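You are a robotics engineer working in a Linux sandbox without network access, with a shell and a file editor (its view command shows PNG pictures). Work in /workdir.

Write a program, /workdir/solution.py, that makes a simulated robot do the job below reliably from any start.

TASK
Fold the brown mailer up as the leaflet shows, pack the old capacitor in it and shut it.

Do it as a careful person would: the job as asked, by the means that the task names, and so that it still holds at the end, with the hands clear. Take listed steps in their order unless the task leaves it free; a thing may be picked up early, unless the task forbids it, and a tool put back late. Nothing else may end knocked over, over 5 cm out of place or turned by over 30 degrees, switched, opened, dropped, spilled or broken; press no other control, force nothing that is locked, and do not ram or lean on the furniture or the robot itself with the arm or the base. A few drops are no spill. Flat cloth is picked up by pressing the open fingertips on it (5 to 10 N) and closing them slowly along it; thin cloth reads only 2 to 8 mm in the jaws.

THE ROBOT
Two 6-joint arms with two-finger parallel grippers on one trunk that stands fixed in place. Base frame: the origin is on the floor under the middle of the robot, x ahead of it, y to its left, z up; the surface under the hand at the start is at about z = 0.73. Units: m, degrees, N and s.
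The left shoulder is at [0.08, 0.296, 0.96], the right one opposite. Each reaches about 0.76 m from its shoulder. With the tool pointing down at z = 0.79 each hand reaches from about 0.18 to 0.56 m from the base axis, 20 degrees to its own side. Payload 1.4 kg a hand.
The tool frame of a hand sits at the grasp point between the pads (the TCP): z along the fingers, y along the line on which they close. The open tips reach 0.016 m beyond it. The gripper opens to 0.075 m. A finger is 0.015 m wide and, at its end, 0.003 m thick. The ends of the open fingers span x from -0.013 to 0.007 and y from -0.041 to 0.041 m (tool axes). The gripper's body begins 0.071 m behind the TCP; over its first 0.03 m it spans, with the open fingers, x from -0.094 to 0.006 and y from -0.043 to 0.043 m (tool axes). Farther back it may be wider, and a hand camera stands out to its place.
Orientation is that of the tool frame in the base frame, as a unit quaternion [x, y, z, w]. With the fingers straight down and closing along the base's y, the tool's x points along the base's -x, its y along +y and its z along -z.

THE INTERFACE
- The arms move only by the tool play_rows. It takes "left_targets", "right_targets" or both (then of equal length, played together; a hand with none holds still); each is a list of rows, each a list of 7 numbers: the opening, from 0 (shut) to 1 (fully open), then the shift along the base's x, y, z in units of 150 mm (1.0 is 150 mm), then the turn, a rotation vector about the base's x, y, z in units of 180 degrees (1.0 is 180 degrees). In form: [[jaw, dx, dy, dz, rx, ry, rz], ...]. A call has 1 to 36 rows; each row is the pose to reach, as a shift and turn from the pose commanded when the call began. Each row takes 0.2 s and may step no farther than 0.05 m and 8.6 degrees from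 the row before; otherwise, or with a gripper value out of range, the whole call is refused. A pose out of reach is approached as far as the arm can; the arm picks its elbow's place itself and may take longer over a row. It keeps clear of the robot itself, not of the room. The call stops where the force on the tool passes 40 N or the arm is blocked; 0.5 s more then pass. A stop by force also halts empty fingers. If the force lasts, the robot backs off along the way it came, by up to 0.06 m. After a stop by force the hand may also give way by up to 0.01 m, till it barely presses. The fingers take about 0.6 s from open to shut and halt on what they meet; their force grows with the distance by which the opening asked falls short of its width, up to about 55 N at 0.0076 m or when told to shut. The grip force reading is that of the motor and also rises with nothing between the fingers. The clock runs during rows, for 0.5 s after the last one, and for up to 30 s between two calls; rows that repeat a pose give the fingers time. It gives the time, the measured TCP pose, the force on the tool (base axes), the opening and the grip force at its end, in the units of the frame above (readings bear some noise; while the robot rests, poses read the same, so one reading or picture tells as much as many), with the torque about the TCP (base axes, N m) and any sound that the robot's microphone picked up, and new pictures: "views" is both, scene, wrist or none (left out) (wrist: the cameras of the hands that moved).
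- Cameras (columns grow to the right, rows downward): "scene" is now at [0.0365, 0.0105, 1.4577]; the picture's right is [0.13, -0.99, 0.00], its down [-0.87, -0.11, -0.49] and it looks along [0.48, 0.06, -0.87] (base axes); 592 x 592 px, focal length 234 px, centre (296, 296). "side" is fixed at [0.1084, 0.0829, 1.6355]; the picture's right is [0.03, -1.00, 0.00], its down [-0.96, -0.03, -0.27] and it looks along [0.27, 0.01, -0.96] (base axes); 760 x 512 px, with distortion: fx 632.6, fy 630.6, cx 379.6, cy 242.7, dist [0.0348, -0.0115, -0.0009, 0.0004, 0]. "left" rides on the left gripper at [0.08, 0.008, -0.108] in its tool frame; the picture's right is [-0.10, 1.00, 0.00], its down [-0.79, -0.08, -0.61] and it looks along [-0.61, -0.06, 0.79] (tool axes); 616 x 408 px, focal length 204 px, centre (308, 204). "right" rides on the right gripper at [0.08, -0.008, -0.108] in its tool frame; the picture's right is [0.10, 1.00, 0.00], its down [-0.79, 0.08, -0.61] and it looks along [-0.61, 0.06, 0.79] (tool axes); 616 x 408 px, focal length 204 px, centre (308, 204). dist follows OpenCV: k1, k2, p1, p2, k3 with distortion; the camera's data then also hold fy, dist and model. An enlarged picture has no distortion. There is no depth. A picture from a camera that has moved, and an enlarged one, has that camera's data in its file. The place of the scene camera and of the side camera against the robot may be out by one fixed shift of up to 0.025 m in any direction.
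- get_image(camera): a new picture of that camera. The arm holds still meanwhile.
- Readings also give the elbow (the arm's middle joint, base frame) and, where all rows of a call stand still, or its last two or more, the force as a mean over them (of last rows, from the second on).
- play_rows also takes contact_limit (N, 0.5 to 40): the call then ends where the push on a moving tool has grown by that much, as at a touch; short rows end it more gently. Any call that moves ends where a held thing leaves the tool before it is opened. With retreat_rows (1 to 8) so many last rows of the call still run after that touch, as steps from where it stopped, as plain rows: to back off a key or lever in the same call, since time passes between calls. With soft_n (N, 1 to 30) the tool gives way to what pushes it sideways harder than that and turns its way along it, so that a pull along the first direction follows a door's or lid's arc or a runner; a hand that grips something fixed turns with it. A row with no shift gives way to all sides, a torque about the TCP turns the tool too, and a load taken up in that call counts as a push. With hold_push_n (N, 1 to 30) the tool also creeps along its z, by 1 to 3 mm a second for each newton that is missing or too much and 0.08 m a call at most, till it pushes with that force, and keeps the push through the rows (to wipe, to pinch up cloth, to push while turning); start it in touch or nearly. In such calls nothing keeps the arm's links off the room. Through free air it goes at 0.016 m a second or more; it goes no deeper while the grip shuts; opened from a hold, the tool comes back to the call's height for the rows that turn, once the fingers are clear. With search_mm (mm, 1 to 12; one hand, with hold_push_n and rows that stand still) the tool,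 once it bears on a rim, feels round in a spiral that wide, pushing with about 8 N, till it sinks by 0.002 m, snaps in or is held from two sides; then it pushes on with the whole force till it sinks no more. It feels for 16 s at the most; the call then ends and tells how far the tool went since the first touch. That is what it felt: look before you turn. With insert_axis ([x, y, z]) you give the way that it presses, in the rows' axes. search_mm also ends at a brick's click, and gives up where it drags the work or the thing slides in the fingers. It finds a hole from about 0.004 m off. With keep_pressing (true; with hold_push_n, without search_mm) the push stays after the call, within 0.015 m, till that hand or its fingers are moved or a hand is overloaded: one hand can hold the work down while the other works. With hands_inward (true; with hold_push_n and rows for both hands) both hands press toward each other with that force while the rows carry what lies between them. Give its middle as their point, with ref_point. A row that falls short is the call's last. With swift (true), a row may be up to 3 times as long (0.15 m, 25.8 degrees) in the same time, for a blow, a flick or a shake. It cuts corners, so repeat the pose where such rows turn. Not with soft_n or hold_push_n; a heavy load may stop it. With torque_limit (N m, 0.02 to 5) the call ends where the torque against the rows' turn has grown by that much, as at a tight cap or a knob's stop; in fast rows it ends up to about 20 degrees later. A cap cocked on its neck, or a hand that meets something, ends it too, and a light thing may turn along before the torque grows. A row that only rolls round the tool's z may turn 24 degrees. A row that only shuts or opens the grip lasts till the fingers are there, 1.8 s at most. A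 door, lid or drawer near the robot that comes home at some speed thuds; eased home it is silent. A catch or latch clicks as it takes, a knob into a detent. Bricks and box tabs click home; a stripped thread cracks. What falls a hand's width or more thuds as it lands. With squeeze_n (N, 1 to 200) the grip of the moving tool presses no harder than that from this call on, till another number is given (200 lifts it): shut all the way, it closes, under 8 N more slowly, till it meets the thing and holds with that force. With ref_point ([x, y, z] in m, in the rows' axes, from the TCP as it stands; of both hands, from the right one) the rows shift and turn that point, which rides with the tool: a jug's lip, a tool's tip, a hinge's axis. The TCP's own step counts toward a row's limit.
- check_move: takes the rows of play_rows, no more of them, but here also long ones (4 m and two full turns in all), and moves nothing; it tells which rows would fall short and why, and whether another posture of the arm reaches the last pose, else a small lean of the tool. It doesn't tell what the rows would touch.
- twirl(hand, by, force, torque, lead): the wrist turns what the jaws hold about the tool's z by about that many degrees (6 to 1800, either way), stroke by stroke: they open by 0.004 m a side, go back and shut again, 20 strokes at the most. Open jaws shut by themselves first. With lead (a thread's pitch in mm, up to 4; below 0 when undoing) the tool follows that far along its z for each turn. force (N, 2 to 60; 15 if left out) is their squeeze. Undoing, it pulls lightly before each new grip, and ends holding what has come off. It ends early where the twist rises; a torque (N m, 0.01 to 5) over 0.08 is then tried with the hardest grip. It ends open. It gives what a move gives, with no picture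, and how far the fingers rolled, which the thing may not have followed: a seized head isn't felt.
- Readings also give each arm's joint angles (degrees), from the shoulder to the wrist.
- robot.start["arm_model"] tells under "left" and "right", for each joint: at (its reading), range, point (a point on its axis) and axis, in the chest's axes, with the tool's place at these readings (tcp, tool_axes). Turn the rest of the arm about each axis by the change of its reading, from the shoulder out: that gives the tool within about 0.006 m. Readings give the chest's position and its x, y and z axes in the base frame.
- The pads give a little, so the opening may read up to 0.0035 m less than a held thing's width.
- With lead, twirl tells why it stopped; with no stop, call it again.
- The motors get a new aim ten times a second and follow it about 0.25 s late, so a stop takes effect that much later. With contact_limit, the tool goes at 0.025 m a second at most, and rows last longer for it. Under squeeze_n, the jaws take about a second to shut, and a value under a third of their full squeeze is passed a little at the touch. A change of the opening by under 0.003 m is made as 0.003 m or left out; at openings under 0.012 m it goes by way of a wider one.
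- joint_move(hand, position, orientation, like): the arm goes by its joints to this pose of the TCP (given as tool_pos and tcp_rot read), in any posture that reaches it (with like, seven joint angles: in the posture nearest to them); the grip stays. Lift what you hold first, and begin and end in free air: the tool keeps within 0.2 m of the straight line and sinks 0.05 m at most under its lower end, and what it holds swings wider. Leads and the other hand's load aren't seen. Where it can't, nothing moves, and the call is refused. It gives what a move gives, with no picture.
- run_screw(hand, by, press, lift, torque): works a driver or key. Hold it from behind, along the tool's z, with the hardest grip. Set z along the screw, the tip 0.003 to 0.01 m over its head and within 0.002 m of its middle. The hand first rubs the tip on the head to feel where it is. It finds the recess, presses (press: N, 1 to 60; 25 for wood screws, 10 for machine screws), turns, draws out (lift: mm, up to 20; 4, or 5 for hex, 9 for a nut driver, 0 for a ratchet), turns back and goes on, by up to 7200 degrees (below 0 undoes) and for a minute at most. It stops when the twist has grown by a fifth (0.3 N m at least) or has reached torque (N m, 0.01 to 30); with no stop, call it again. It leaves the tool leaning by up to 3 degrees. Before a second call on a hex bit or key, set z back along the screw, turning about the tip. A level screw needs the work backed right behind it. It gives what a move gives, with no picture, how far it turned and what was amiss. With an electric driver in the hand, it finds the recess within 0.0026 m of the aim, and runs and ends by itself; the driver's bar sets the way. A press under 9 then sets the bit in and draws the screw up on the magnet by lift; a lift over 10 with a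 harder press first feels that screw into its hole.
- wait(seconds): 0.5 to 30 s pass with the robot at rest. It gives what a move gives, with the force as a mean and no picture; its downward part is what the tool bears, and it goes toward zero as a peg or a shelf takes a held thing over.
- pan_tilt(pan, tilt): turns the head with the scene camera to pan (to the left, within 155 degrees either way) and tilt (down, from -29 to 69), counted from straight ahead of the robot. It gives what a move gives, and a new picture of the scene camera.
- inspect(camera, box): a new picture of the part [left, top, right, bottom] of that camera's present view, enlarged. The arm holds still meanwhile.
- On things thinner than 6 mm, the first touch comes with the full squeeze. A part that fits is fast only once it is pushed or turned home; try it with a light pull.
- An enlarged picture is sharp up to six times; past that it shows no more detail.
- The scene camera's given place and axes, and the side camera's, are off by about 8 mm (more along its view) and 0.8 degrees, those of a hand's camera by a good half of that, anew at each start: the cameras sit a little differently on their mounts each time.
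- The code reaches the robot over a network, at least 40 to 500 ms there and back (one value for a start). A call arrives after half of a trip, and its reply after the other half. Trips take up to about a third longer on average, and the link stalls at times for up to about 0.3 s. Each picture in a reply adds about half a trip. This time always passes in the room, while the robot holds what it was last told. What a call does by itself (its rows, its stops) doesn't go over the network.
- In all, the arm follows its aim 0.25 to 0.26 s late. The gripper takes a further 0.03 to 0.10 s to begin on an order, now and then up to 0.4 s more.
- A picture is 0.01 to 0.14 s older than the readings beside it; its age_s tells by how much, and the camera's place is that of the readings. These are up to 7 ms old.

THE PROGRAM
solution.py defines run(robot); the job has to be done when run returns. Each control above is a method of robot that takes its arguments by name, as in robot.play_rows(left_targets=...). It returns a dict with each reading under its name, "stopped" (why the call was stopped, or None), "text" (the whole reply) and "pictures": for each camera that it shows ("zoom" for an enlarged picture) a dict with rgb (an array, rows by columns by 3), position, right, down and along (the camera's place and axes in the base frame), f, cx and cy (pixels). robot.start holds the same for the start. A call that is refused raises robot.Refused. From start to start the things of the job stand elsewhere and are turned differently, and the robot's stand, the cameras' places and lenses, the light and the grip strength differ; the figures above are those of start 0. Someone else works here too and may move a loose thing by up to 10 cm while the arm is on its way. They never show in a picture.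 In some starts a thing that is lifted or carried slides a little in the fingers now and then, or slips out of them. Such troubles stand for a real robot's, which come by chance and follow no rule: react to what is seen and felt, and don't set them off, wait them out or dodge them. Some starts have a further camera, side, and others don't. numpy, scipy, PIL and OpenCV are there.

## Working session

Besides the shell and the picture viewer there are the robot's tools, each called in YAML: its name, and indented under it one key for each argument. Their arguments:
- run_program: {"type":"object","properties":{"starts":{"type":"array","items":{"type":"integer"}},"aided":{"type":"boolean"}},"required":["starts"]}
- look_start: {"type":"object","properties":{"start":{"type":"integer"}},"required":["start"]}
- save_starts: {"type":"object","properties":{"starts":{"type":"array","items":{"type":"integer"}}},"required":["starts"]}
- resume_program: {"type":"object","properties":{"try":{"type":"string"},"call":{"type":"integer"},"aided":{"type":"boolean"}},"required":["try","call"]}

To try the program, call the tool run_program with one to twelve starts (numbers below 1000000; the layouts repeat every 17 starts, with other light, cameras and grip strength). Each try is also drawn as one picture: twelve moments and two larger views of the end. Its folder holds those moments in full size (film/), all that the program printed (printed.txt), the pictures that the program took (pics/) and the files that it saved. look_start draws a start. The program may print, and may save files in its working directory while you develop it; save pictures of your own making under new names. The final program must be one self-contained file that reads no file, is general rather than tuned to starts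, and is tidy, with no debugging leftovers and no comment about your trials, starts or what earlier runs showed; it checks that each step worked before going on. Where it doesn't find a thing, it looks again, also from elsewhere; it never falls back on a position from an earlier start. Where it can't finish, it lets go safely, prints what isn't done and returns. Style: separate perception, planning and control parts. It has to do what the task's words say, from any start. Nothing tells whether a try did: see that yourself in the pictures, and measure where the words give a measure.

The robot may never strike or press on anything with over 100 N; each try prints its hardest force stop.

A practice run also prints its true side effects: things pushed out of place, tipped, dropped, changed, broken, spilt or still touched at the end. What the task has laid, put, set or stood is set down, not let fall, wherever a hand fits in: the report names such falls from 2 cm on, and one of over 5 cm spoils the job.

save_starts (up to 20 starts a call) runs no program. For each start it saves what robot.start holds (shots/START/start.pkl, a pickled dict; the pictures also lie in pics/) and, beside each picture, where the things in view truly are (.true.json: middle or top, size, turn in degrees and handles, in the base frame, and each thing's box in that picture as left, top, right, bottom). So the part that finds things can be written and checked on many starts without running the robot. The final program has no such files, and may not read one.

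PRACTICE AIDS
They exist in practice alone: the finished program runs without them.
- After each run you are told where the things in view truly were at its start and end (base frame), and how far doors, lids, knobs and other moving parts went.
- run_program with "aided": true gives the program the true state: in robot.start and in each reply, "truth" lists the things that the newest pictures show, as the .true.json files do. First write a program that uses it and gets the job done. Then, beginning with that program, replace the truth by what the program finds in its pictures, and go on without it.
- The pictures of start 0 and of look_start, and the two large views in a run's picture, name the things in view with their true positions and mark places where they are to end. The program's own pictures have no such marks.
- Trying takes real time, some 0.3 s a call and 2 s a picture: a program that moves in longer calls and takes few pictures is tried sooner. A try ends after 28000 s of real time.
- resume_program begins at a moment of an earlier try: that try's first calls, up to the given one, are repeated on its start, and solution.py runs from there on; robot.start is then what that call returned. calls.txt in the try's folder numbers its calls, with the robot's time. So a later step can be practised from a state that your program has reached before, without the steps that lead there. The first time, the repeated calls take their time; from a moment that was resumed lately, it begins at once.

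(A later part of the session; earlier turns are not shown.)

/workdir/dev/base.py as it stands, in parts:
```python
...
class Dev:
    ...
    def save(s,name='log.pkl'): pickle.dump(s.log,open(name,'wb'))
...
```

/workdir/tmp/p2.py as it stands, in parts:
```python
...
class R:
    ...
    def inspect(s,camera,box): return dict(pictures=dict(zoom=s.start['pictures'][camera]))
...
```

View /workdir/runs/087_start137/film.png

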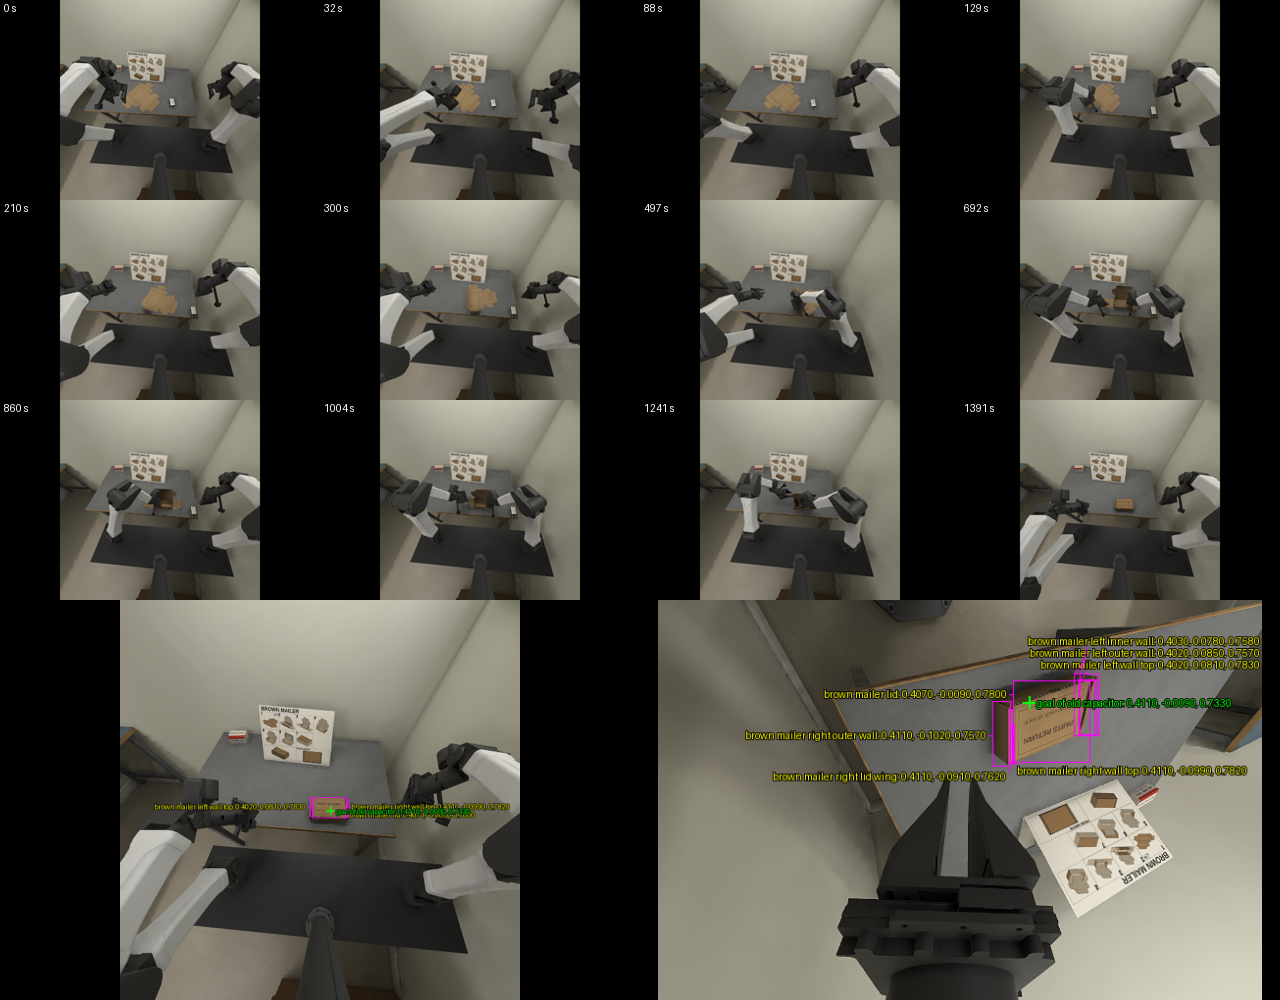

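```bash
cd /workdir; awk '{printf "%s:%s:%s  ", $1,$2,substr($4,1,4)} NR%10==0{print ""}' runs/087_start137/calls.txt | sed -n 6,40p; ls runs/087_start137/pics/*.png | sed 's/.*\///; s/.png//' | sort -n | head -130 | tr '\n' ' '
```

```text
51:77.5:play  52:77.6:insp  53:81.1:join  54:82.6:play  55:83.5:join  56:86.4:play  57:87.5:wait  58:87.7:insp  59:87.9:insp  60:88.2:insp  
61:89.3:insp  62:93.0:play  63:94.2:wait  64:94.3:insp  65:95.5:play  66:96.5:play  67:97.8:play  68:100.0:play  69:101.1:play  70:103.8:play  
71:104.8:play  72:105.9:play  73:107.4:play  74:109.4:play  75:111.4:play  76:112.5:wait  77:112.7:insp  78:112.9:insp  79:113.2:insp  80:114.3:insp  
81:121.0:play  82:121.1:insp  83:125.1:play  84:127.0:play  85:129.0:play  86:130.9:play  87:132.4:play  88:137.0:play  89:138.3:play  90:143.4:play  
91:144.5:wait  92:144.7:insp  93:144.9:insp  94:145.2:insp  95:146.3:insp  96:153.0:play  97:153.1:insp  98:157.1:play  99:159.0:play  100:160.9:play  
101:162.5:play  102:164.7:play  103:169.3:play  104:170.6:play  105:175.9:play  106:177.0:wait  107:177.2:insp  108:177.4:insp  109:177.7:insp  110:178.8:insp  
111:185.7:play  112:185.8:insp  113:189.2:play  114:196.7:play  115:200.8:play  116:203.9:play  117:205.1:play  118:210.5:play  119:213.2:play  120:214.3:wait  
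121:214.5:insp  122:214.7:insp  123:215.0:insp  124:216.2:insp  125:220.0:play  126:220.2:insp  127:223.7:play  128:229.7:play  129:233.1:play  130:234.3:wait  
131:236.6:play  132:237.4:join  133:240.1:play  134:241.0:join  135:241.9:play  136:243.1:wait  137:243.2:insp  138:243.4:insp  139:243.7:insp  140:244.8:insp  
141:249.4:play  142:249.6:insp  143:253.6:play  144:255.5:play  145:257.0:play  146:259.0:play  147:260.5:play  148:265.4:play  149:266.6:play  150:270.8:play  
151:272.0:wait  152:272.1:insp  153:272.3:insp  154:272.6:insp  155:273.8:insp  156:278.4:play  157:278.6:insp  158:282.6:play  159:284.4:play  160:286.4:play  
161:288.2:play  162:289.6:play  163:294.5:play  164:295.7:play  165:300.1:play  166:301.3:wait  167:301.4:insp  168:301.7:insp  169:301.9:insp  170:303.1:insp  
171:307.7:play  172:307.8:insp  173:311.2:play  174:335.9:play  175:339.2:play  176:346.8:play  177:348.1:play  178:354.2:play  179:356.8:play  180:357.9:wait  
181:358.0:insp  182:358.3:insp  183:358.5:insp  184:359.7:insp  185:363.3:play  186:363.4:insp  187:366.9:play  188:372.5:play  189:375.0:play  190:378.2:play  
191:379.5:play  192:382.3:play  193:384.0:play  194:385.2:wait  195:385.3:insp  196:385.5:insp  197:385.8:insp  198:387.0:insp  199:391.6:play  200:391.7:insp  
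201:395.8:play  202:397.7:play  203:399.2:play  204:401.2:play  205:402.7:play  206:407.4:play  207:408.6:play  208:413.1:play  209:414.3:wait  210:414.4:insp  
211:414.6:insp  212:414.9:insp  213:416.1:insp  214:419.2:play  215:419.3:insp  216:422.7:play  217:428.4:play  218:434.1:play  219:437.7:play  220:439.0:play  
221:442.7:play  222:443.8:play  223:445.0:wait  224:445.1:insp  225:445.4:insp  226:445.6:insp  227:446.8:insp  228:451.1:play  229:451.2:insp  230:455.0:play  
231:458.0:play  232:460.1:play  233:464.2:play  234:465.5:play  235:469.2:play  236:470.4:wait  237:470.5:insp  238:470.8:insp  239:471.0:insp  240:472.2:insp  
241:476.3:play  242:476.4:insp  243:480.2:play  244:483.1:play  245:485.4:play  246:486.5:wait  247:487.9:play  248:489.7:play  249:491.2:play  250:492.4:play  
251:497.3:play  252:498.6:play  253:499.4:join  254:503.3:play  255:504.2:join  256:505.4:wait  257:505.5:insp  258:505.7:insp  259:506.0:insp  260:507.2:insp  
261:510.9:play  262:511.1:insp  263:515.1:play  264:517.0:play  265:518.6:play  266:520.5:play  267:522.1:play  268:526.8:play  269:528.0:play  270:531.5:play  
271:532.7:wait  272:532.8:insp  273:533.1:insp  274:533.3:insp  275:534.5:insp  276:538.3:play  277:538.5:insp  278:541.7:play  279:545.8:play  280:547.9:play  
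281:548.9:play  282:556.8:play  283:559.4:play  284:562.1:play  285:563.1:play  286:564.2:play  287:569.1:play  288:570.1:play  289:571.2:play  290:572.0:play  
291:573.1:play  292:574.2:play  293:575.0:play  294:579.9:play  295:582.0:play  296:584.3:play  297:588.0:play  298:589.2:wait  299:589.3:insp  300:589.6:insp  
301:589.8:insp  302:591.2:insp  303:598.4:play  304:598.6:insp  305:602.0:play  306:605.9:play  307:611.5:play  308:614.2:play  309:615.4:play  310:619.5:play  
311:620.6:wait  312:620.8:insp  313:621.0:insp  314:621.3:insp  315:622.6:insp  316:626.8:play  317:627.0:insp  318:630.2:play  319:635.7:play  320:637.9:play  
321:639.0:play  322:640.0:play  323:644.5:play  324:645.5:play  325:646.6:play  326:649.7:play  327:654.2:play  328:656.4:play  329:660.3:play  330:661.5:wait  
331:661.6:insp  332:661.8:insp  333:662.1:insp  334:663.3:insp  335:666.5:play  336:666.7:insp  337:669.9:play  338:672.3:play  339:674.6:play  340:675.7:play  
341:676.7:play  342:684.7:play  343:685.8:play  344:686.8:play  345:687.8:play  346:692.3:play  347:698.2:play  348:700.5:play  349:703.4:play  350:704.5:wait  
351:704.7:insp  352:704.9:insp  353:705.1:insp  354:706.5:insp  355:709.5:play  356:709.6:insp  357:712.8:play  358:715.5:play  359:717.7:play  360:718.8:play  
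361:719.8:play  362:724.6:play  363:725.6:play  364:726.7:play  365:729.8:play  366:733.6:play  367:735.9:play  368:738.6:play  369:739.7:wait  370:739.9:insp  
371:740.1:insp  372:740.3:insp  373:741.7:insp  374:747.7:play  375:747.8:insp  376:751.0:play  377:754.5:play  378:756.7:play  379:757.8:play  380:758.9:play  
381:765.7:play  382:766.8:play  383:767.9:play  384:772.4:play  385:775.4:play  386:777.7:play  387:783.2:play  388:784.3:wait  389:784.5:insp  390:784.7:insp  
391:784.9:insp  392:786.2:insp  393:791.6:play  394:791.8:insp  395:795.0:play  396:798.2:play  397:800.3:play  398:801.5:play  399:802.6:play  400:803.6:play  
000_left 000_right 000_scene 000_side 003_scene 004_zoom 005_zoom 006_zoom 007_zoom 011_zoom 015_zoom 018_zoom 022_zoom 026_zoom 030_zoom 033_zoom 038_zoom 042_zoom 045_zoom 049_zoom 053_zoom 056_zoom 060_zoom 063_zoom 070_zoom 072_zoom 073_zoom 074_zoom 078_zoom 094_zoom 095_zoom 096_zoom 097_zoom 100_zoom 113_zoom 114_zoom 115_zoom 116_zoom 119_zoom 131_zoom 132_zoom 133_zoom 134_zoom 137_zoom 148_zoom 149_zoom 150_zoom 151_zoom 153_zoom 166_zoom 167_zoom 168_zoom 169_zoom 172_zoom 183_zoom 184_zoom 185_zoom 186_zoom 188_zoom 200_zoom 201_zoom 202_zoom 203_zoom 205_zoom 216_zoom 217_zoom 218_zoom 219_zoom 221_zoom 231_zoom 232_zoom 233_zoom 234_zoom 236_zoom 247_zoom 248_zoom 249_zoom 250_zoom 253_zoom 263_zoom 264_zoom 265_zoom 266_zoom 268_zoom 277_zoom 278_zoom 279_zoom 280_zoom 282_zoom 298_zoom 299_zoom 300_zoom 301_zoom 303_zoom 314_zoom 315_zoom 316_zoom 317_zoom 319_zoom 343_zoom 344_zoom 345_zoom 346_zoom 348_zoom 357_zoom 358_zoom 359_zoom 360_zoom 362_zoom 377_zoom 378_zoom 379_zoom 380_zoom 382_zoom 398_zoom 399_zoom 400_zoom 401_zoom 403_zoom 418_zoom 419_zoom 420_zoom 421_zoom 423_zoom 438_zoom 439_zoom 440_zoom 441_zoom 443_zoom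 456_zoom 
```

```bash
cd /workdir; cat > solution.py <<'E'
def run(robot):
    print(robot.start['text'][:1500])
    for cam in ('left', 'scene', 'side'):
        try: robot.get_image(camera=cam)
        except Exception as e: print(cam, e)
    robot.inspect(camera='scene', box=[170, 220, 400, 400])
E
grep -n "def grab" -B2 -A14 dev/crease.py; grep -n "class Straddle" -A32 dev/crease.py; grep -n "def footing" -A10 dev/*.py
```

```text
73-        angle = 161
74-    unrock(B, k, [k.key(k.TOP, 135)] * int(angle > 140) + [k.key(k.TOP * .6, w=OPEN)]); return angle
75:def grab(B, k):
76-    land(B, k, 0, .5); B.go(k.h, k.pinch(F=10), k.pinch(), step=3, squeeze_n=25); shut_jaws(B, k.h); say(k, B, 'grab')
77-def curl(B, flap, goal=0):
78-    score, k = best_stroke(B, flap, B.f, goal > 150, clutter(B)); debug('stroke', flap.creases[0], f'{k.th0:.0f}->{goal}', k.h, k.e[:2], k.beta, k.flip, f'score {score:.0f}')
79-    need(score > -8, 'no hand reaches a flap'); make_way(B, k.h, [B.f.key(key) for key in k.outline()]); B.loose = set(flap.creases); B.busy = k.h
80-    B.mishaps.append((k, B.f)); rest = sprung(rock_up(B, k) if k.th0 < STEEP else fold_over(B, k, goal)); B.mishaps.pop()
81-    B.angles[flap.creases[-1]] = rest - sum(B.angles[c] for c in flap.creases[:-1])
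16:class Straddle:
17-    """the open jaws over a flap: the inner finger pins the blank, the outer one stands beyond the flap's edge"""
18-    TOP = 40; askew = 0.
19-    def __init__(s, flap, h, e, beta, flip, th0, most=54):
20-        s.flap = flap; s.h = h; s.e = e; s.beta = beta; s.flip = flip; s.th0 = th0
21-        R = s.R(0); s.at = (0 if beta == 0 else 6 if R[2, 0] < 0 else -7, np.sign(R[:, 1] @ flap.n), 16)
22-        s.d = min(OPEN - flap.L * cosd(th0) - 4.5, most); s.p = e + s.d * flap.n + 3 * UP
23-        s.P = flap.P if th0 < STEEP else min(flap.P, 22); s.drag = .4 if th0 < STEEP else .2
24-    def R(s, lean): return grip(s.flap.head, lean + s.askew, s.beta, s.flip)
25-    def carried(s, lean): return lean + np.degrees(np.arcsin(min(1, sind(s.th0) + s.d * sind(lean) / s.flap.L)))
26-    def key(s, lean, theta=None, bite=0, w=None, up=0, F=1):
27-        return Key(s.p + up * UP, s.R(lean), w or min(OPEN, jaw_for(theta, lean, s.d, s.flap.L)), F * s.P * (s.flap.n * s.drag * (F >= 1) - UP), s.at, bite=bite)
28-    def pinch(s, w=0., up=0., F=4): return Key(s.e + (3 + up) * UP, s.R(0), w, -F * UP, (s.at[0], 0, 16), ZERO)
29-    def outline(s, hard=False): return [s.key(0, w=OPEN, up=CLEAR, F=0), s.key(-3, w=OPEN), s.key(s.TOP / 2, s.carried(s.TOP / 2)), s.key(s.TOP, s.carried(s.TOP), F=1.35 if hard else 1)]
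30-    def landing(s): return [s.key(0, w=OPEN, up=CLEAR, F=0), s.key(0, w=OPEN, F=.5)]
31-    def held(s, lean):
32-        key = s.key(lean, s.carried(max(lean, 0)), 14)
33-        if s.th0 < FLAT: key.bite = key.w - s.flap.L + 3
34-        return key
35-    def feet(s): return np.array([s.p, s.p - (OPEN + 3) * s.flap.n])
36-def straddles(flap, th0, most=54):
37-    return [Straddle(flap, h, e, beta, flip, th0, most) for h in HANDS for e in flap.spots for beta in range(-40, 41, 10) for flip in (1, -1)]
38-def standing(angles, flap):
39-    """points of the raised panels other than the flap"""
40-    up = [n for n, (R, t) in placements(angles).items() if R[2, 2] < .99 and n not in flap.creases and PANELS[n][0] not in flap.creases]
41-    return box_cloud(angles, up) if up else None
42-def footing(B, k, frame):
43-    """margin of the fingertips from the table's edges; low for a hand pose like one that has failed there"""
44-    alike = [abs(k.beta - other.beta) for other, where in B.mishaps if (other.flap, other.h, other.flip) == (k.flap, k.h, k.flip) and other.e is k.e and is_near(frame, where, 30, 12)]
45-    blame = sum(max(0, 2 - d / 15) for d in alike); return min(B.room.on_table(frame.out(k.feet())).min() - 5, 2 - 2 * blame if blame else 99)
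46-def is_near(a, b, mm, degrees): return norm(a.t - b.t) < mm and abs(wrap(a.yaw - b.yaw)) < degrees
47-def best_stroke(B, flap, frame, hard=False, things=None):
48-    cloud = standing(B.angles, flap)
dev/crease.py:42:def footing(B, k, frame):
dev/crease.py-43-    """margin of the fingertips from the table's edges; low for a hand pose like one that has failed there"""
dev/crease.py-44-    alike = [abs(k.beta - other.beta) for other, where in B.mishaps if (other.flap, other.h, other.flip) == (k.flap, k.h, k.flip) and other.e is k.e and is_near(frame, where, 30, 12)]
dev/crease.py-45-    blame = sum(max(0, 2 - d / 15) for d in alike); return min(B.room.on_table(frame.out(k.feet())).min() - 5, 2 - 2 * blame if blame else 99)
dev/crease.py-46-def is_near(a, b, mm, degrees): return norm(a.t - b.t) < mm and abs(wrap(a.yaw - b.yaw)) < degrees
dev/crease.py-47-def best_stroke(B, flap, frame, hard=False, things=None):
dev/crease.py-48-    cloud = standing(B.angles, flap)
dev/crease.py-49-    return max(((min(rate(B, k.h, k.outline(hard), frame, cloud, things=things), footing(B, k, frame), 12) - abs(k.beta) / 15, k) for k in straddles(flap, flap.angle(B.angles))), key=lambda o: o[0])
dev/crease.py-50-def measured_lean(B, k): return -np.degrees(np.arcsin(B.axes(k.h)[2, 1] * k.at[1]))
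dev/crease.py-51-def land(B, k, lean, F):
dev/crease.py-52-    travel(B, k.h, k.key(lean, w=OPEN, up=CLEAR, F=0)); confirm(B); heights = min(CLEAR, k.flap.L * sind(k.th0) + 20), 6, 2, -2
```

resume_program:
  try: "087_start137"
  call: 129
  aided: true

```text
start 137: the program ran to its end; ended at 234 s after 4 calls; force stops 1, the hardest at 40 N; side effects: return box right roll is still touched; return box right inner is still touched; picture: runs/088_start137/film.png
truly, at the start (base frame, m): brown mailer middle [0.527, 0.273, 0.731], turned 144.0 degrees; old capacitor middle [0.43, -0.101, 0.746], turned -170.0 degrees; brown mailer inside top [0.525, 0.27, 0.733], turned 144.0 degrees; brown mailer right lid wing middle [0.353, 0.202, 0.731], turned to 0.0 degrees (shut 90.0, open 0.0); brown mailer right back ear middle [0.39, 0.275, 0.731], turned to 0.0 degrees (shut 90.0, open 0.0); brown mailer right inner wall middle [0.384, 0.375, 0.731], turned to 0.0 degrees (shut 90.0, open 0.0); brown mailer right wall top middle [0.407, 0.359, 0.731], turned to 0.0 degrees (shut 90.0, open 0.0); brown mailer right outer wall middle [0.431, 0.342, 0.731], turned to -0.0 degrees (shut 90.0, open 0.0); brown mailer lid middle [0.435, 0.145, 0.731], turned to -0.0 degrees (shut 90.0, open 0.0); brown mailer back wall middle [0.481, 0.208, 0.731], turned to -0.0 degrees (shut 90.0, open 0.0); brown mailer tuck flap middle [0.392, 0.085, 0.731], turned to -0.0 degrees (shut 90.0, open 0.0); brown mailer right front ear middle [0.481, 0.402, 0.731], turned to -0.0 degrees (shut 90.0, open 0.0); brown mailer front wall middle [0.573, 0.337, 0.731], turned to 0.0 degrees (shut 90.0, open 0.0); brown mailer left lid wing middle [0.516, 0.085,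 0.731], turned to 0.0 degrees (shut 90.0, open 0.0); brown mailer left back ear middle [0.574, 0.143, 0.731], turned to 0.0 degrees (shut 90.0, open 0.0)
truly, at the end (base frame, m): brown mailer middle [0.477, 0.104, 0.732], turned -167.0 degrees; old capacitor middle [0.361, -0.301, 0.746], turned -179.0 degrees; brown mailer inside top [0.478, 0.1, 0.733], turned -167.0 degrees; brown mailer right inner wall middle [0.328, 0.071, 0.757], turned to 86.8 degrees (shut 90.0, open 0.0); brown mailer right wall top middle [0.332, 0.072, 0.732], turned to 0.6 degrees (shut 90.0, open 0.0); brown mailer right outer wall middle [0.361, 0.078, 0.731], turned to -0.0 degrees (shut 90.0, open 0.0); brown mailer right front ear middle [0.349, 0.156, 0.732], turned to 0.0 degrees (shut 90.0, open 0.0); brown mailer right back ear middle [0.383, 0.003, 0.732], turned to 0.1 degrees (shut 90.0, open 0.0); brown mailer front wall middle [0.459, 0.181, 0.732], turned to 0.4 degrees (shut 90.0, open 0.0); brown mailer right lid wing middle [0.413, -0.073, 0.732], turned to 0.1 degrees (shut 90.0, open 0.0); brown mailer back wall middle [0.494, 0.026, 0.732], turned to 0.0 degrees (shut 90.0, open 0.0); brown mailer lid middle [0.511, -0.05, 0.732], turned to 0.0 degrees (shut 90.0, open 0.0); brown mailer left outer wall middle [0.593, 0.13, 0.732], turned to -0.0 degrees (shut 90.0, open 0.0); brown mailer left front ear middle [0.57, 0.205, 0.732], turned to 0.2 degrees (shut 90.0, open 0.0); brown mailer left back ear middle [0.604, 0.053, 0.732], turned to 0.0 degrees (shut 90.0, open 0.0); brown mailer tuck flap middle [0.527, -0.122, 0.732], turned to -0.0 degrees (shut 90.0, open 0.0)
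truly, parts that move: brown mailer right lid wing turns from 90 (shut) to 0 (open) degrees: 0 at the start, 0 to 0.1 on the way, 0.1 at the end; brown mailer right back ear turns from 90 (shut) to 0 (open) degrees: 0 at the start, 0 to 0.1 on the way, 0.1 at the end; brown mailer right inner wall turns from 90 (shut) to 0 (open) degrees: 0 at the start, -0.1 to 123.1 on the way, 86.8 at the end; brown mailer right wall top turns from 90 (shut) to 0 (open) degrees: 0 at the start, 0 to 11.1 on the way, 0.6 at the end; brown mailer right outer wall turns from 90 (shut) to 0 (open) degrees: -0 at the start, -0.1 to 1.1 on the way, -0 at the end; brown mailer lid turns from 90 (shut) to 0 (open) degrees: -0 at the start, -0 to -0 on the way, 0 at the end; brown mailer back wall turns from 90 (shut) to 0 (open) degrees: -0 at the start, -0 to -0 on the way, 0 at the end; brown mailer tuck flap turns from 90 (shut) to 0 (open) degrees: -0 at the start, -0 to -0 on the way, -0 at the end
time_s: 233.1
left_tool_pos: [0.3298, 0.0689, 0.7498]
left_tcp_rot: [0.622, 0.721, -0.153, 0.264]
left_wrist_force: [1.5, 0.1, 1.7]
left_ft_torque: [0.01, -0.06, -0.04]
left_opening: 0.0025
left_grasp_force: 25.0
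left_joint angles: [36.0, 27.0, 0.0, 137.9, -15.3, 70.6, -40.3]
left_elbow: [0.173, 0.2179, 1.195]
right_tool_pos: [0.3846, -0.3009, 0.9831]
right_tcp_rot: [-0.389, 0.819, 0.246, 0.342]
right_wrist_force: [-0.4, 0.5, -0.2]
right_ft_torque: [0.01, -0.03, -0.02]
right_opening: 0.0148
right_grasp_force: 0.1
right_joint angles: [-17.9, 2.5, 0.0, 107.6, 57.4, 41.4, -63.1]
right_elbow: [0.0899, -0.3101, 1.2243]
left joints allow a turn about the tool's z of: [80.0, -170.0]
chest position: [-0.0002, -0.0, 0.9602]
chest axes: [[1.0, 0.0, 0.0], [0.0, 1.0, 0.0], [0.0, 0.0, 1.0]]
head pan, tilt: [4.9, 60.1]
stops so far: 1, the hardest at 40 N
stopped in row 14 (left hand): the force on the tool passed its limit at 40 N (the readings are from after the stop); the commanded pose is now the measured one
```

```bash
cd /workdir; cp old/tidy087.py solution.py; ls runs | tail -2; ls runs/088_start137/pics
```

```text
087_start150
088_start137
159_left.json
159_left.png
160_scene.json
160_scene.png
161_side.json
161_side.png
162_zoom.json
162_zoom.png
```

```bash
cd /workdir; python3 - <<'E'
from PIL import Image, ImageDraw
fs=['runs/087_start137/pics/151_zoom.png','runs/087_start137/pics/153_zoom.png','runs/088_start137/pics/159_left.png','runs/088_start137/pics/161_side.png','runs/088_start137/pics/162_zoom.png','runs/087_start137/pics/169_zoom.png']
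sheet=Image.new('RGB',(3*560,2*500))
for i,f in enumerate(fs):
    im=Image.open(f).convert('RGB'); im.thumbnail((560,500)); ImageDraw.Draw(im).text((4,4),f[5:],fill='yellow'); sheet.paste(im,(i%3*560,i//3*500))
sheet.save('tmp/stop137.png')
E
sed -n 51,74p dev/crease.py
```

```text
def land(B, k, lean, F):
    travel(B, k.h, k.key(lean, w=OPEN, up=CLEAR, F=0)); confirm(B); heights = min(CLEAR, k.flap.L * sind(k.th0) + 20), 6, 2, -2
    B.go(k.h, *[k.key(lean, w=OPEN, up=up, F=0) for up in heights], k.key(lean, w=OPEN, F=.1), k.key(lean, w=OPEN, F=F), step=10)
def unrock(B, k, keys):
    B.go(k.h, *keys, k.key(k.TOP * .3, w=OPEN), k.key(0, w=OPEN, F=0), step=3, turn=4); B.go(k.h, k.key(0, w=OPEN, up=CLEAR, F=0))
def rock_up(B, k):
    first = k.th0 < FLAT; flap = k.flap; h = k.h; land(B, k, -4 if first else 0, .99)
    if first: say(k, B, 'land'); k.askew = np.clip(measured_lean(B, k) + 2.3, -2.5, 3)
    squeeze = flap.C * (min(1.36, 1 + .12 * B.slips[flap]) if first else .65); start = -3 if first else 0
    B.go(h, *[k.held(start)] * 4, squeeze_n=squeeze); say(k, B, 'shut')
    B.go(h, *map(k.held, (start / 3, 2, 6, 10))); say(k, B, 10)
    B.go(h, *map(k.held, (14, 18, 22, 26)), squeeze_n=squeeze * .65 if first else flap.C * .56); say(k, B, 26)
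    slipped = first and B.A[h].opening < flap.L - 1 and B.last[h + '_grasp_force'] < 3
    B.go(h, *map(k.held, np.linspace(30, k.TOP, 4)), squeeze_n=max(6, flap.C * .32)); say(k, B, 'top')
    unrock(B, k, map(k.held, np.linspace(k.TOP, k.TOP * .45, 6))); B.slips[flap] += slipped; need(not slipped, 'the finger slipped off the flap')
    return k.carried(k.TOP)
def fold_over(B, k, goal):
    h = k.h; land(B, k, 0, .99)
    B.go(h, *[k.key(lean, k.th0 + 50 * lean / k.TOP) for lean in np.linspace(0, k.TOP, 10)], squeeze_n=35); say(k, B, 'top')
    angle = max(k.th0 + 50, min(goal, 145)); B.go(h, *[k.key(k.TOP, angle)] * 2, step=2); say(k, B, f'to {angle}')
    if goal > 150:
        for beyond in (155, 165, 172): B.go(h, *[k.key(k.TOP, beyond, F=1.35)] * 2, step=2); say(k, B, f'to {beyond}')
        angle = 161
    unrock(B, k, [k.key(k.TOP, 135)] * int(angle > 140) + [k.key(k.TOP * .6, w=OPEN)]); return angle
```

View /workdir/tmp/stop137.png

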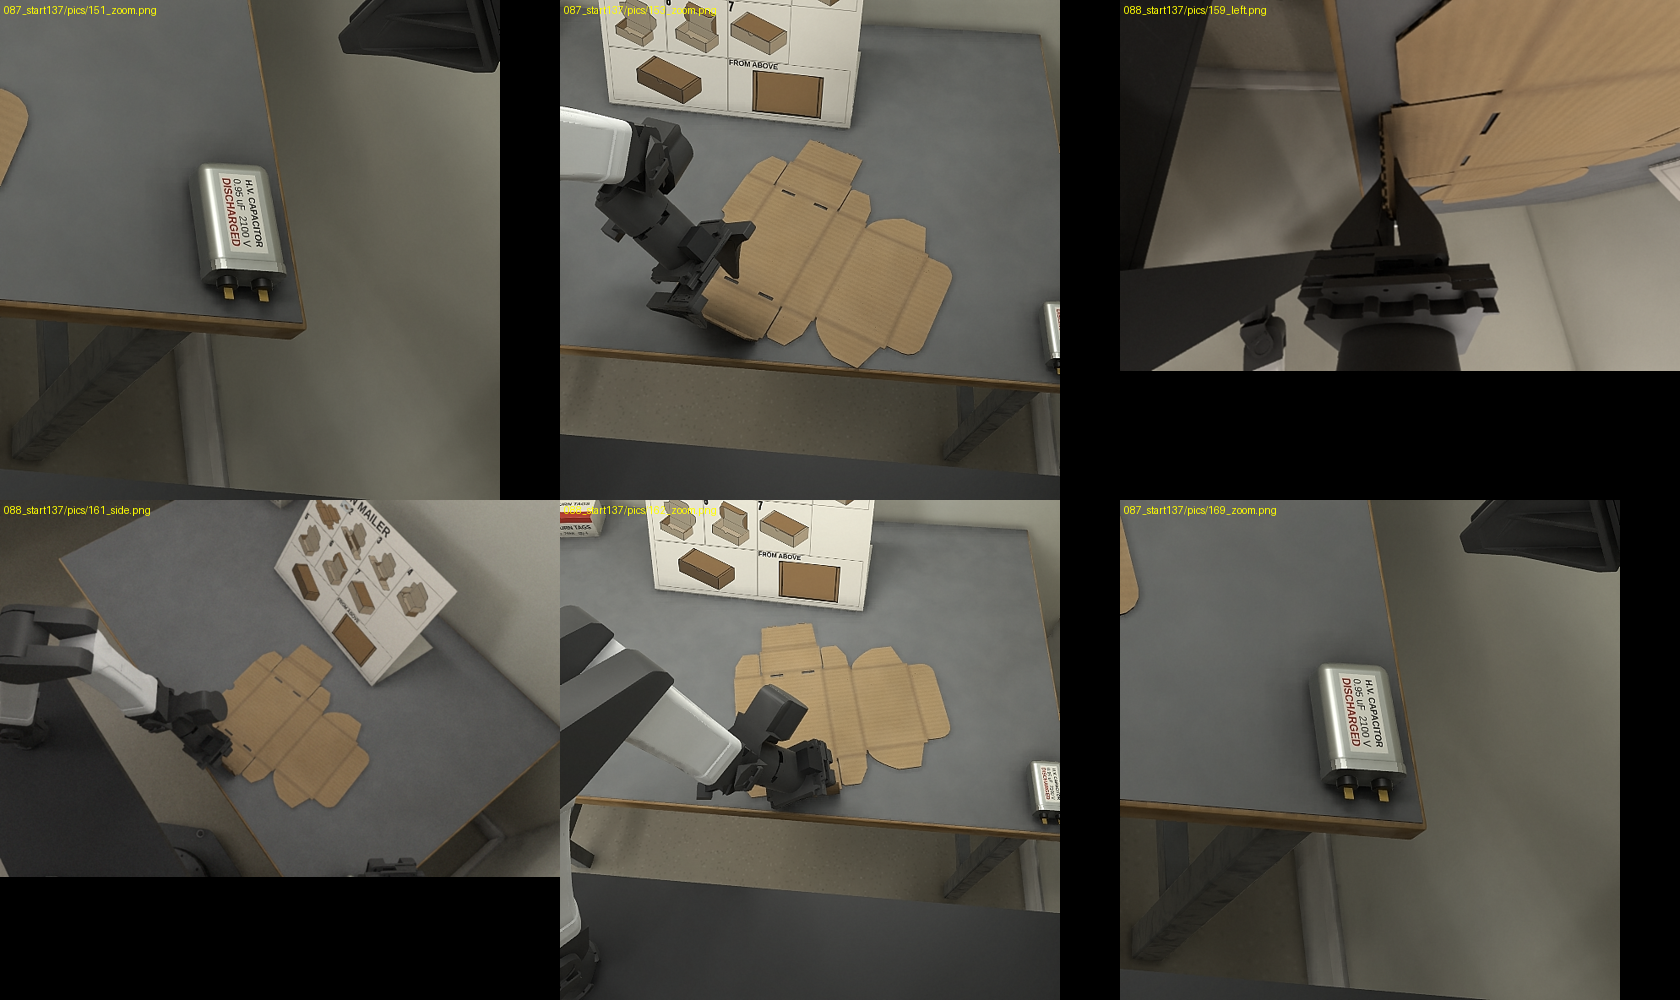

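```bash
cd /workdir; cat tmp/dry2.py | head -80; cat dev/dbg.py; grep -n "class Room" -A22 dev/survey.py dev/plan.py | cut -c1-260
```

```text
# dry run of the TIDY build against a perfect fake robot: tmp/dry2.py FILE start...
import sys,pickle,time,glob,os,json,traceback
exec(open(sys.argv[1]).read())
class D: step=''; bot=None
class Fake:
    class Refused(Exception): pass
    def __init__(s,st):
        s.start=st; s.K={h:Chain(st,h) for h in HANDS}; s.q={h:np.radians(st[h+'_joint angles'])[Chain.USED] for h in HANDS}; s.t=0; s.w=dict(left=.075,right=.075); s.n=0
    def rep(s):
        r=dict(text='click',stopped=None,time_s=s.t); s.t+=.7; s.n+=1
        for h in HANDS:
            p,R=s.K[h].fk(s.q[h]); r[h+'_tool_pos']=p/1000; r[h+'_tcp_rot']=Rotation.from_matrix(R).as_quat(); r[h+'_joint angles']=np.insert(np.degrees(s.q[h]),2,0); r[h+'_opening']=max(s.w[h],.0518 if h==D.bot.carrier and ('capac' in D.step) else .003); r[h+'_grasp_force']=10
            r[h+'_wrist_force']=r[h+'_ft_torque']=np.zeros(3)
        return r
    def joint_move(s,hand,position,orientation,like):
        s.q[hand]=s.K[hand].ik(np.array(position)*1000,Rotation.from_quat(orientation).as_matrix(),np.radians(like)[Chain.USED])[0]; s.t+=2; return s.rep()
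    def play_rows(s,left_targets=(),right_targets=(),squeeze_n=None):
        for h,rows in zip(HANDS,(left_targets,right_targets)):
            p0,R0=s.K[h].fk(s.q[h]); json.dumps(rows)
            for row in rows:
                row=np.array(row); s.t+=.2; s.w[h]=row[0]*.075; s.q[h],e=s.K[h].ik(p0+row[1:4]*150,rotation(row[4:]*np.pi)@R0,s.q[h])
        return s.rep()
    def wait(s,seconds): return s.rep()
def still_inside(B,P): pass
def can_from_hand(B): return B.can
def confirm(B): pass
class Tries(Counter):
    def __setitem__(s,k,v): D.step=k; super().__setitem__(k,v)
def sense(B):
    home(B,B.busy); home(B); step=D.step
    if 'sliding' in step: B.mailer=Frame(B.mailer.origin+np.r_[rng.normal(0,6,2),0],B.mailer.yaw+rng.normal(0,2))
    A=B.angles
    if 'packing' in step: B.can=Frame(B.mailer.origin,B.mailer.yaw); B.packed=True
    if 'curling' in step or 'front wall' in step:
        for flap in list(INNER.values())+[FRONT,TUCK]:
            if flap.creases[-1] in B.loose: A[flap.creases[-1]]-=4*(flap.angle(A)<40)
    if 'the lid' in step: A['lid']=91 if 'press' in step else 80
    B.loose=set()
def calibrate(B):
    D.bot=B; B.tries=Tries()
    for h in HANDS:
        e=rng.normal(0,1,17)*vec(.2,.2,.2,2,1.5,2,0,3,3,.3,.3,3,3,3,.3,.3,.3); e[6]=3.9*e[3]; a=B.arms[h]; a.correct(e); a.reach=Reach(a); a.resync(); B.joint_move(h,ASIDE[h].pos,ASIDE[h].rot)
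    T={t['name'].replace('brown mailer','').strip():t for f in glob.glob(f'/workdir/shots/{sid}/pics/*.true.json') for t in json.load(open(f))['things']}
    t=T['']; B.mailer=Frame(vec(*(np.array(t['centre'][:2])*1000),TABLE),t['yaw']); t=T['old capacitor']; B.can=Frame(vec(*(np.array(t['centre'][:2])*1000),TABLE),t['yaw']); B.lay=B.can.origin
    near,right,leaf=ROOMS[sid]; B.room=Room(near,right,(AREA.x>leaf)&(AREA.y>-100)); B.stations=Stations(B)
    for h in HANDS:
        for key in calibration_poses(B,h,7): move(B,h,key)
        move(B,h,ASIDE[h])
    B.regain(); back_off(B)
ROOMS=pickle.load(open('/workdir/tmp/rooms.pkl','rb'))
for sid in map(int,sys.argv[2:]):
    rng=np.random.default_rng(sid); D.step=''; t0=time.time(); print(sid,end=' ',flush=True); F=Fake(pickle.load(open(f'/workdir/shots/{sid}/start.pkl','rb')))
    try: run(F)
    except Exception: print(traceback.format_exc()[-900:])
    print('   ',F.n,'calls',round(time.time()-t0),'s',list(D.bot.tries.values()))
import pickle, time, traceback
np.set_printoptions(precision=1, suppress=True, linewidth=200)
NAMES = {'front': 'front wall', 'back': 'back wall', 'lid': 'lid', 'tuck': 'tuck flap'}
for s_, n_ in ((1, 'right'), (-1, 'left')):
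    for a_, b_ in (('front ear', 'front ear'), ('back ear', 'back ear'), ('outer', 'outer wall'), ('top', 'wall top'), ('inner', 'inner wall'), ('wing', 'lid wing')): NAMES[a_, s_] = f'{n_} {b_}'
SHORT = {k: ''.join(w[0] for w in n.split()) for k, n in NAMES.items()}
class DBG: log = None; T = {}; fresh = {}; shown = {}; calls = 0; data = []; states = {}; t0 = time.time(); step = ''; B = None; map = Frame(); kept = []; fits = 0
def debug(*a):
    DBG.log = DBG.log or open('log.txt', 'w'); print(*a, file=DBG.log, flush=True)
def fmt(v, n=0): return ','.join(f'{round(float(x), n) + 0:.{n}f}' for x in v)
_note = Bot.note
def note(s, r):
    DBG.calls += 1
    if 'truth' in r: T = {t['name'].replace('brown mailer', '').strip(): t for t in r['truth']}; DBG.T.update(T); DBG.fresh.update(T); DBG.latest = T
    return _note(s, r)
Bot.note = note
def true_frame(T):
    P = [(0, 0)] * ('' in T); Q = [T['']['centre'][:2]] if '' in T else []
    for n, p in (('front wall', (0, -54)), ('back wall', (0, 54)), ('right outer wall', (93.3, 0)), ('left outer wall', (-93.3, 0))):
        if n in T: P.append(p); Q.append(T[n]['pivot'][:2])
    if len(P) < 3: t = DBG.T['']; return Frame(vec(*(np.array(t['centre'][:2]) * 1000), TABLE), t['yaw'])
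    P = np.array(P, float); Q = np.array(Q) * 1000; p, q = P - P.mean(0), Q - Q.mean(0)
    yaw = np.degrees(np.arctan2((p[:, 0] * q[:, 1] - p[:, 1] * q[:, 0]).sum(), (p * q).sum()))
    if '' in T: yaw = T['']['yaw'] + np.clip(wrap(yaw - T['']['yaw']), -.5, .5)
    return Frame(vec(*(Q.mean(0) - Rz(yaw)[:2, :2] @ P.mean(0)), TABLE), yaw)
def true_can():
    t = DBG.T['old capacitor']; f = Frame(vec(*(np.array(t['centre'][:2]) * 1000), t['foot_top_z'][0] * 1000), t['yaw']); return Frame(f.out((-6, 0, 0)), f.yaw)
def debug_keep(view, camera, pic): DBG.kept = DBG.kept[-5:] + [dict(camera=camera, pos=view.pos, axes=view.axes, f=pic['f'], cx=pic['cx'], cy=pic['cy'], png=cv2.imencode('.png', pic['rgb'])[1])]
def changes():
    now = {k: DBG.T[n]['now'] for k, n in NAMES.items() if n in DBG.T}; o = ' '.join(f'{SHORT[k]}={a:.0f}' for k, a in now.items() if abs(a - DBG.shown.get(k, 0)) > 1.5)
    DBG.shown.update({k: a for k, a in now.items() if abs(a - DBG.shown.get(k, 0)) > 1.5}); return o
def show(B, tag, h=None):
    o = tag
    if h:
        a = B.A[h]; p = B.tip(h, a.key.at); o += f' p {fmt(p)} e {fmt(p - B.f.into(a.key.p))} F {fmt(B.f.R.T @ a.force(a.key.at))}' + (f' w {a.opening:.0f}' if a.opening > .6 else '')
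    if DBG.T:
        o += ' | ' + changes(); t = DBG.T['']; d = B.f.into(DBG.map.out(np.array(t['centre']) * 1000)); dy = wrap(t['yaw'] + DBG.map.yaw - B.f.yaw)
        if norm(d[:2]) > 2.5 or abs(dy) > 1.5 or t['tilt'] > 1: o += f" box {fmt(d)} y{dy:.0f} t{t['tilt']}"
    debug(o + f" @{B.last['time_s']:.0f}")
def say(s, B, t):
    h = s.h; p = B.tip(h, s.at)
    debug(f'    {t}: w {B.A[h].opening:.1f} gf {B.last[h + "_grasp_force"]} lean {measured_lean(B, s):.1f} d {(p - s.e) @ s.flap.n:.1f}/{s.d:.0f} z {p[2]:.1f}', changes())
def debug_check(B, P):
    out = {}
    for name in P.stages:
        q, m, C = loaded(B.A[P.hand].reach, P.keys(name), B.f); hold = P.far if name in ('open', 'turn', 'press', 'out') and hasattr(P, 'far') else P.hold
        table, body = room_gap(B.room, C); v = [m.min(), table.min(), body.min() - 30]
        if hold: _, mh, H = loaded(B.A[P.other].reach, [hold, lifted(hold, 40, UP)], B.f); v += [mh.min(), arms_gap(C, H[:1]).min() - 30]
        if min(v) < 3: out[name] = fmt(v)
    if out: debug('  tight', out)
def debug_step(B, what): DBG.step = what; DBG.before = dict(B.angles), (B.f.t, B.f.yaw); debug(f'## {what} call {DBG.calls} @{B.last["time_s"]:.0f}')
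def plain(f): return f and (f.t, f.yaw)
def save_state(B):
    DBG.states[round(B.last['time_s'], 1)] = dict(errors={h: a.errors for h, a in B.A.items()}, head=B.head, room=B.room.__dict__, f=plain(B.f), can=plain(B.can), angles=dict(B.angles), packed=B.packed, scene=B.pics['scene'],
        A={h: (a.qc, a.goal, a.slip, dict(a.key.__dict__), a.jaw, a.adrift) for h, a in B.A.items()}, T=dict(DBG.T), map=plain(DBG.map))
    pickle.dump(dict(start=DBG.start, states=DBG.states), open('states.pkl', 'wb'))
_correct = Arm.correct
def correct(s, errors): s.errors = np.array(errors); _correct(s, errors)
Arm.correct = correct
def debug_begin(B): DBG.start = dict(B.r.start)
def debug_error(): debug(traceback.format_exc()[-1500:])
def report(text): debug('FAILED' if 'folded' not in text else '', text); print(text[:160])
def debug_end(B):
    debug(traceback.format_exc()[-1500:] if __import__('sys').exc_info()[0] else 'end'); print(f"t {B.last['time_s']:.0f} real {time.time() - DBG.t0:.0f}", dict(B.tries).values(), ' '.join(f'{SHORT[k]}={a:.0f}' for k, a in B.angles.items()))
def mapped(f): return Frame(DBG.map.out(f.t - (0, 0, 0)), f.yaw + DBG.map.yaw)
def debug_map(B):
    if DBG.T: t = true_frame(DBG.T); m = Frame(ZERO, wrap(B.f.yaw - t.yaw)); DBG.map = Frame(B.f.t - m.out(t.t), m.yaw); debug('gauge', fmt(B.f.t - t.t, 1), f'{m.yaw:.1f}')
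def log_fit(B, shape, views):
    fresh = DBG.fresh; truth = dict(f=plain(mapped(true_frame(fresh))), tilt=DBG.T['']['tilt'], angles={k: DBG.T[n]['now'] for k, n in NAMES.items() if n in fresh}, can=plain(mapped(true_can()))) if DBG.T else None
    with open('data.pkl', 'ab') as out:
        pickle.dump(dict(step=DBG.step, prior=DBG.prior, truth=truth, views=DBG.kept[-3:], time=B.last['time_s'], got=(plain(shape.frame), dict(shape.angles)),
            hands={h: (a.now().p, a.now().R, a.opening, arm_balls(a)[0]) for h, a in B.A.items()}), out)
    DBG.fit = f'#{DBG.fits} ag {shape.agreement(views):.2f}'; DBG.fits += 1
    if truth:
        f = Frame(*truth['f']); bad = [f'{SHORT[k]}={a:.0f}' for k, a in truth['angles'].items() if abs(a - shape.angles[k]) > (4 if k in ('front', 'back', 'lid', 'tuck') else 9)]
        if not is_near(f, shape.frame, 3, 1.2): bad.append(f'pos {fmt(f.into(shape.frame.t)[:2])} y{wrap(shape.frame.yaw - f.yaw):.1f}')
        if bad: DBG.fit += ' TRUE ' + ' '.join(bad)
    if shape.agreement(views) <= .45: debug('   poor fit', DBG.fit)
def log_sense(B):
    off = f' CAN OFF {fmt(B.can.t - mapped(true_can()).t)}' if DBG.T and norm((B.can.t - mapped(true_can()).t)[:2]) > 8 else ''
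    save_state(B); debug(f'   = {fmt(B.f.t[:2])} yaw {B.f.yaw:.1f} can {fmt(B.can.t[:2])} {B.can.yaw:.0f}', ' '.join(f'{SHORT[k]}={a:.0f}' for k, a in B.angles.items() if abs(a) > 3), f'call {DBG.calls}', DBG.fit + off)
dev/survey.py:46:class Room:
dev/survey.py-47-    """the table's near and right edges, and what stands at the back of it"""
dev/survey.py-48-    def __init__(s, near=200., right=-280., taken=AREA.x > 590):
dev/survey.py-49-        s.near = near; s.right = right; s.free = cv2.distanceTransform((~(taken | (AREA.y < right - 140))).astype('u1'), cv2.DIST_L2, 5) * AREA.cell
dev/survey.py-50-    def gap(s, P): return AREA.read(s.free, P)
dev/survey.py-51-    def on_table(s, P): return np.minimum(P[..., 0] - s.near, P[..., 1] - s.right)
dev/survey.py-52-def survey_room(view, blank, can):
dev/survey.py-53-    colour = np.log(AREA.seen(view, view.rgb) + 10); cells = np.stack([AREA.x, AREA.y, 0 * AREA.x], -1)
dev/survey.py-54-    loose = (cv2.dilate((panel_at(blank.into(cells)) >= 0).astype('u1'), AREA.size(22)) > 0) | (np.linalg.norm(cells[..., :2] - can.t[:2], axis=-1) < 90)
dev/survey.py-55-    steps = [abs(np.roll(colour, 1, axis) - np.roll(colour, -1, axis)).max(-1) for axis in (0, 1)]
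dev/survey.py-56-    def edge(axis, lines, before, least, unseen):
dev/survey.py-57-        step = np.ma.median(np.ma.array(steps[axis], mask=loose | ~lines), 1 - axis).filled(0); places = (AREA.x[:, 0], AREA.y[0])[axis]
dev/survey.py-58-        return places[(step > least) & (places < before)].max(initial=unseen) - AREA.cell
dev/survey.py-59-    near = edge(0, abs(AREA.y - 50) < 280, blank.t[0] - 30, .12, 190); right = edge(1, abs(AREA.x - near - 200) < 170, -150, .06, -450)
dev/survey.py-60-    rough = ((np.hypot(*steps) > .16) & (AREA.x > near + 330) & (AREA.y > right + 25) & ~loose).astype('u1')
dev/survey.py-61-    _, blob, stats, _ = cv2.connectedComponentsWithStats(cv2.morphologyEx(rough, cv2.MORPH_CLOSE, AREA.size(30)))
dev/survey.py-62-    return Room(near, right, np.maximum.accumulate((blob > 0) & (stats[blob, cv2.CC_STAT_AREA] > 60), 0))
```

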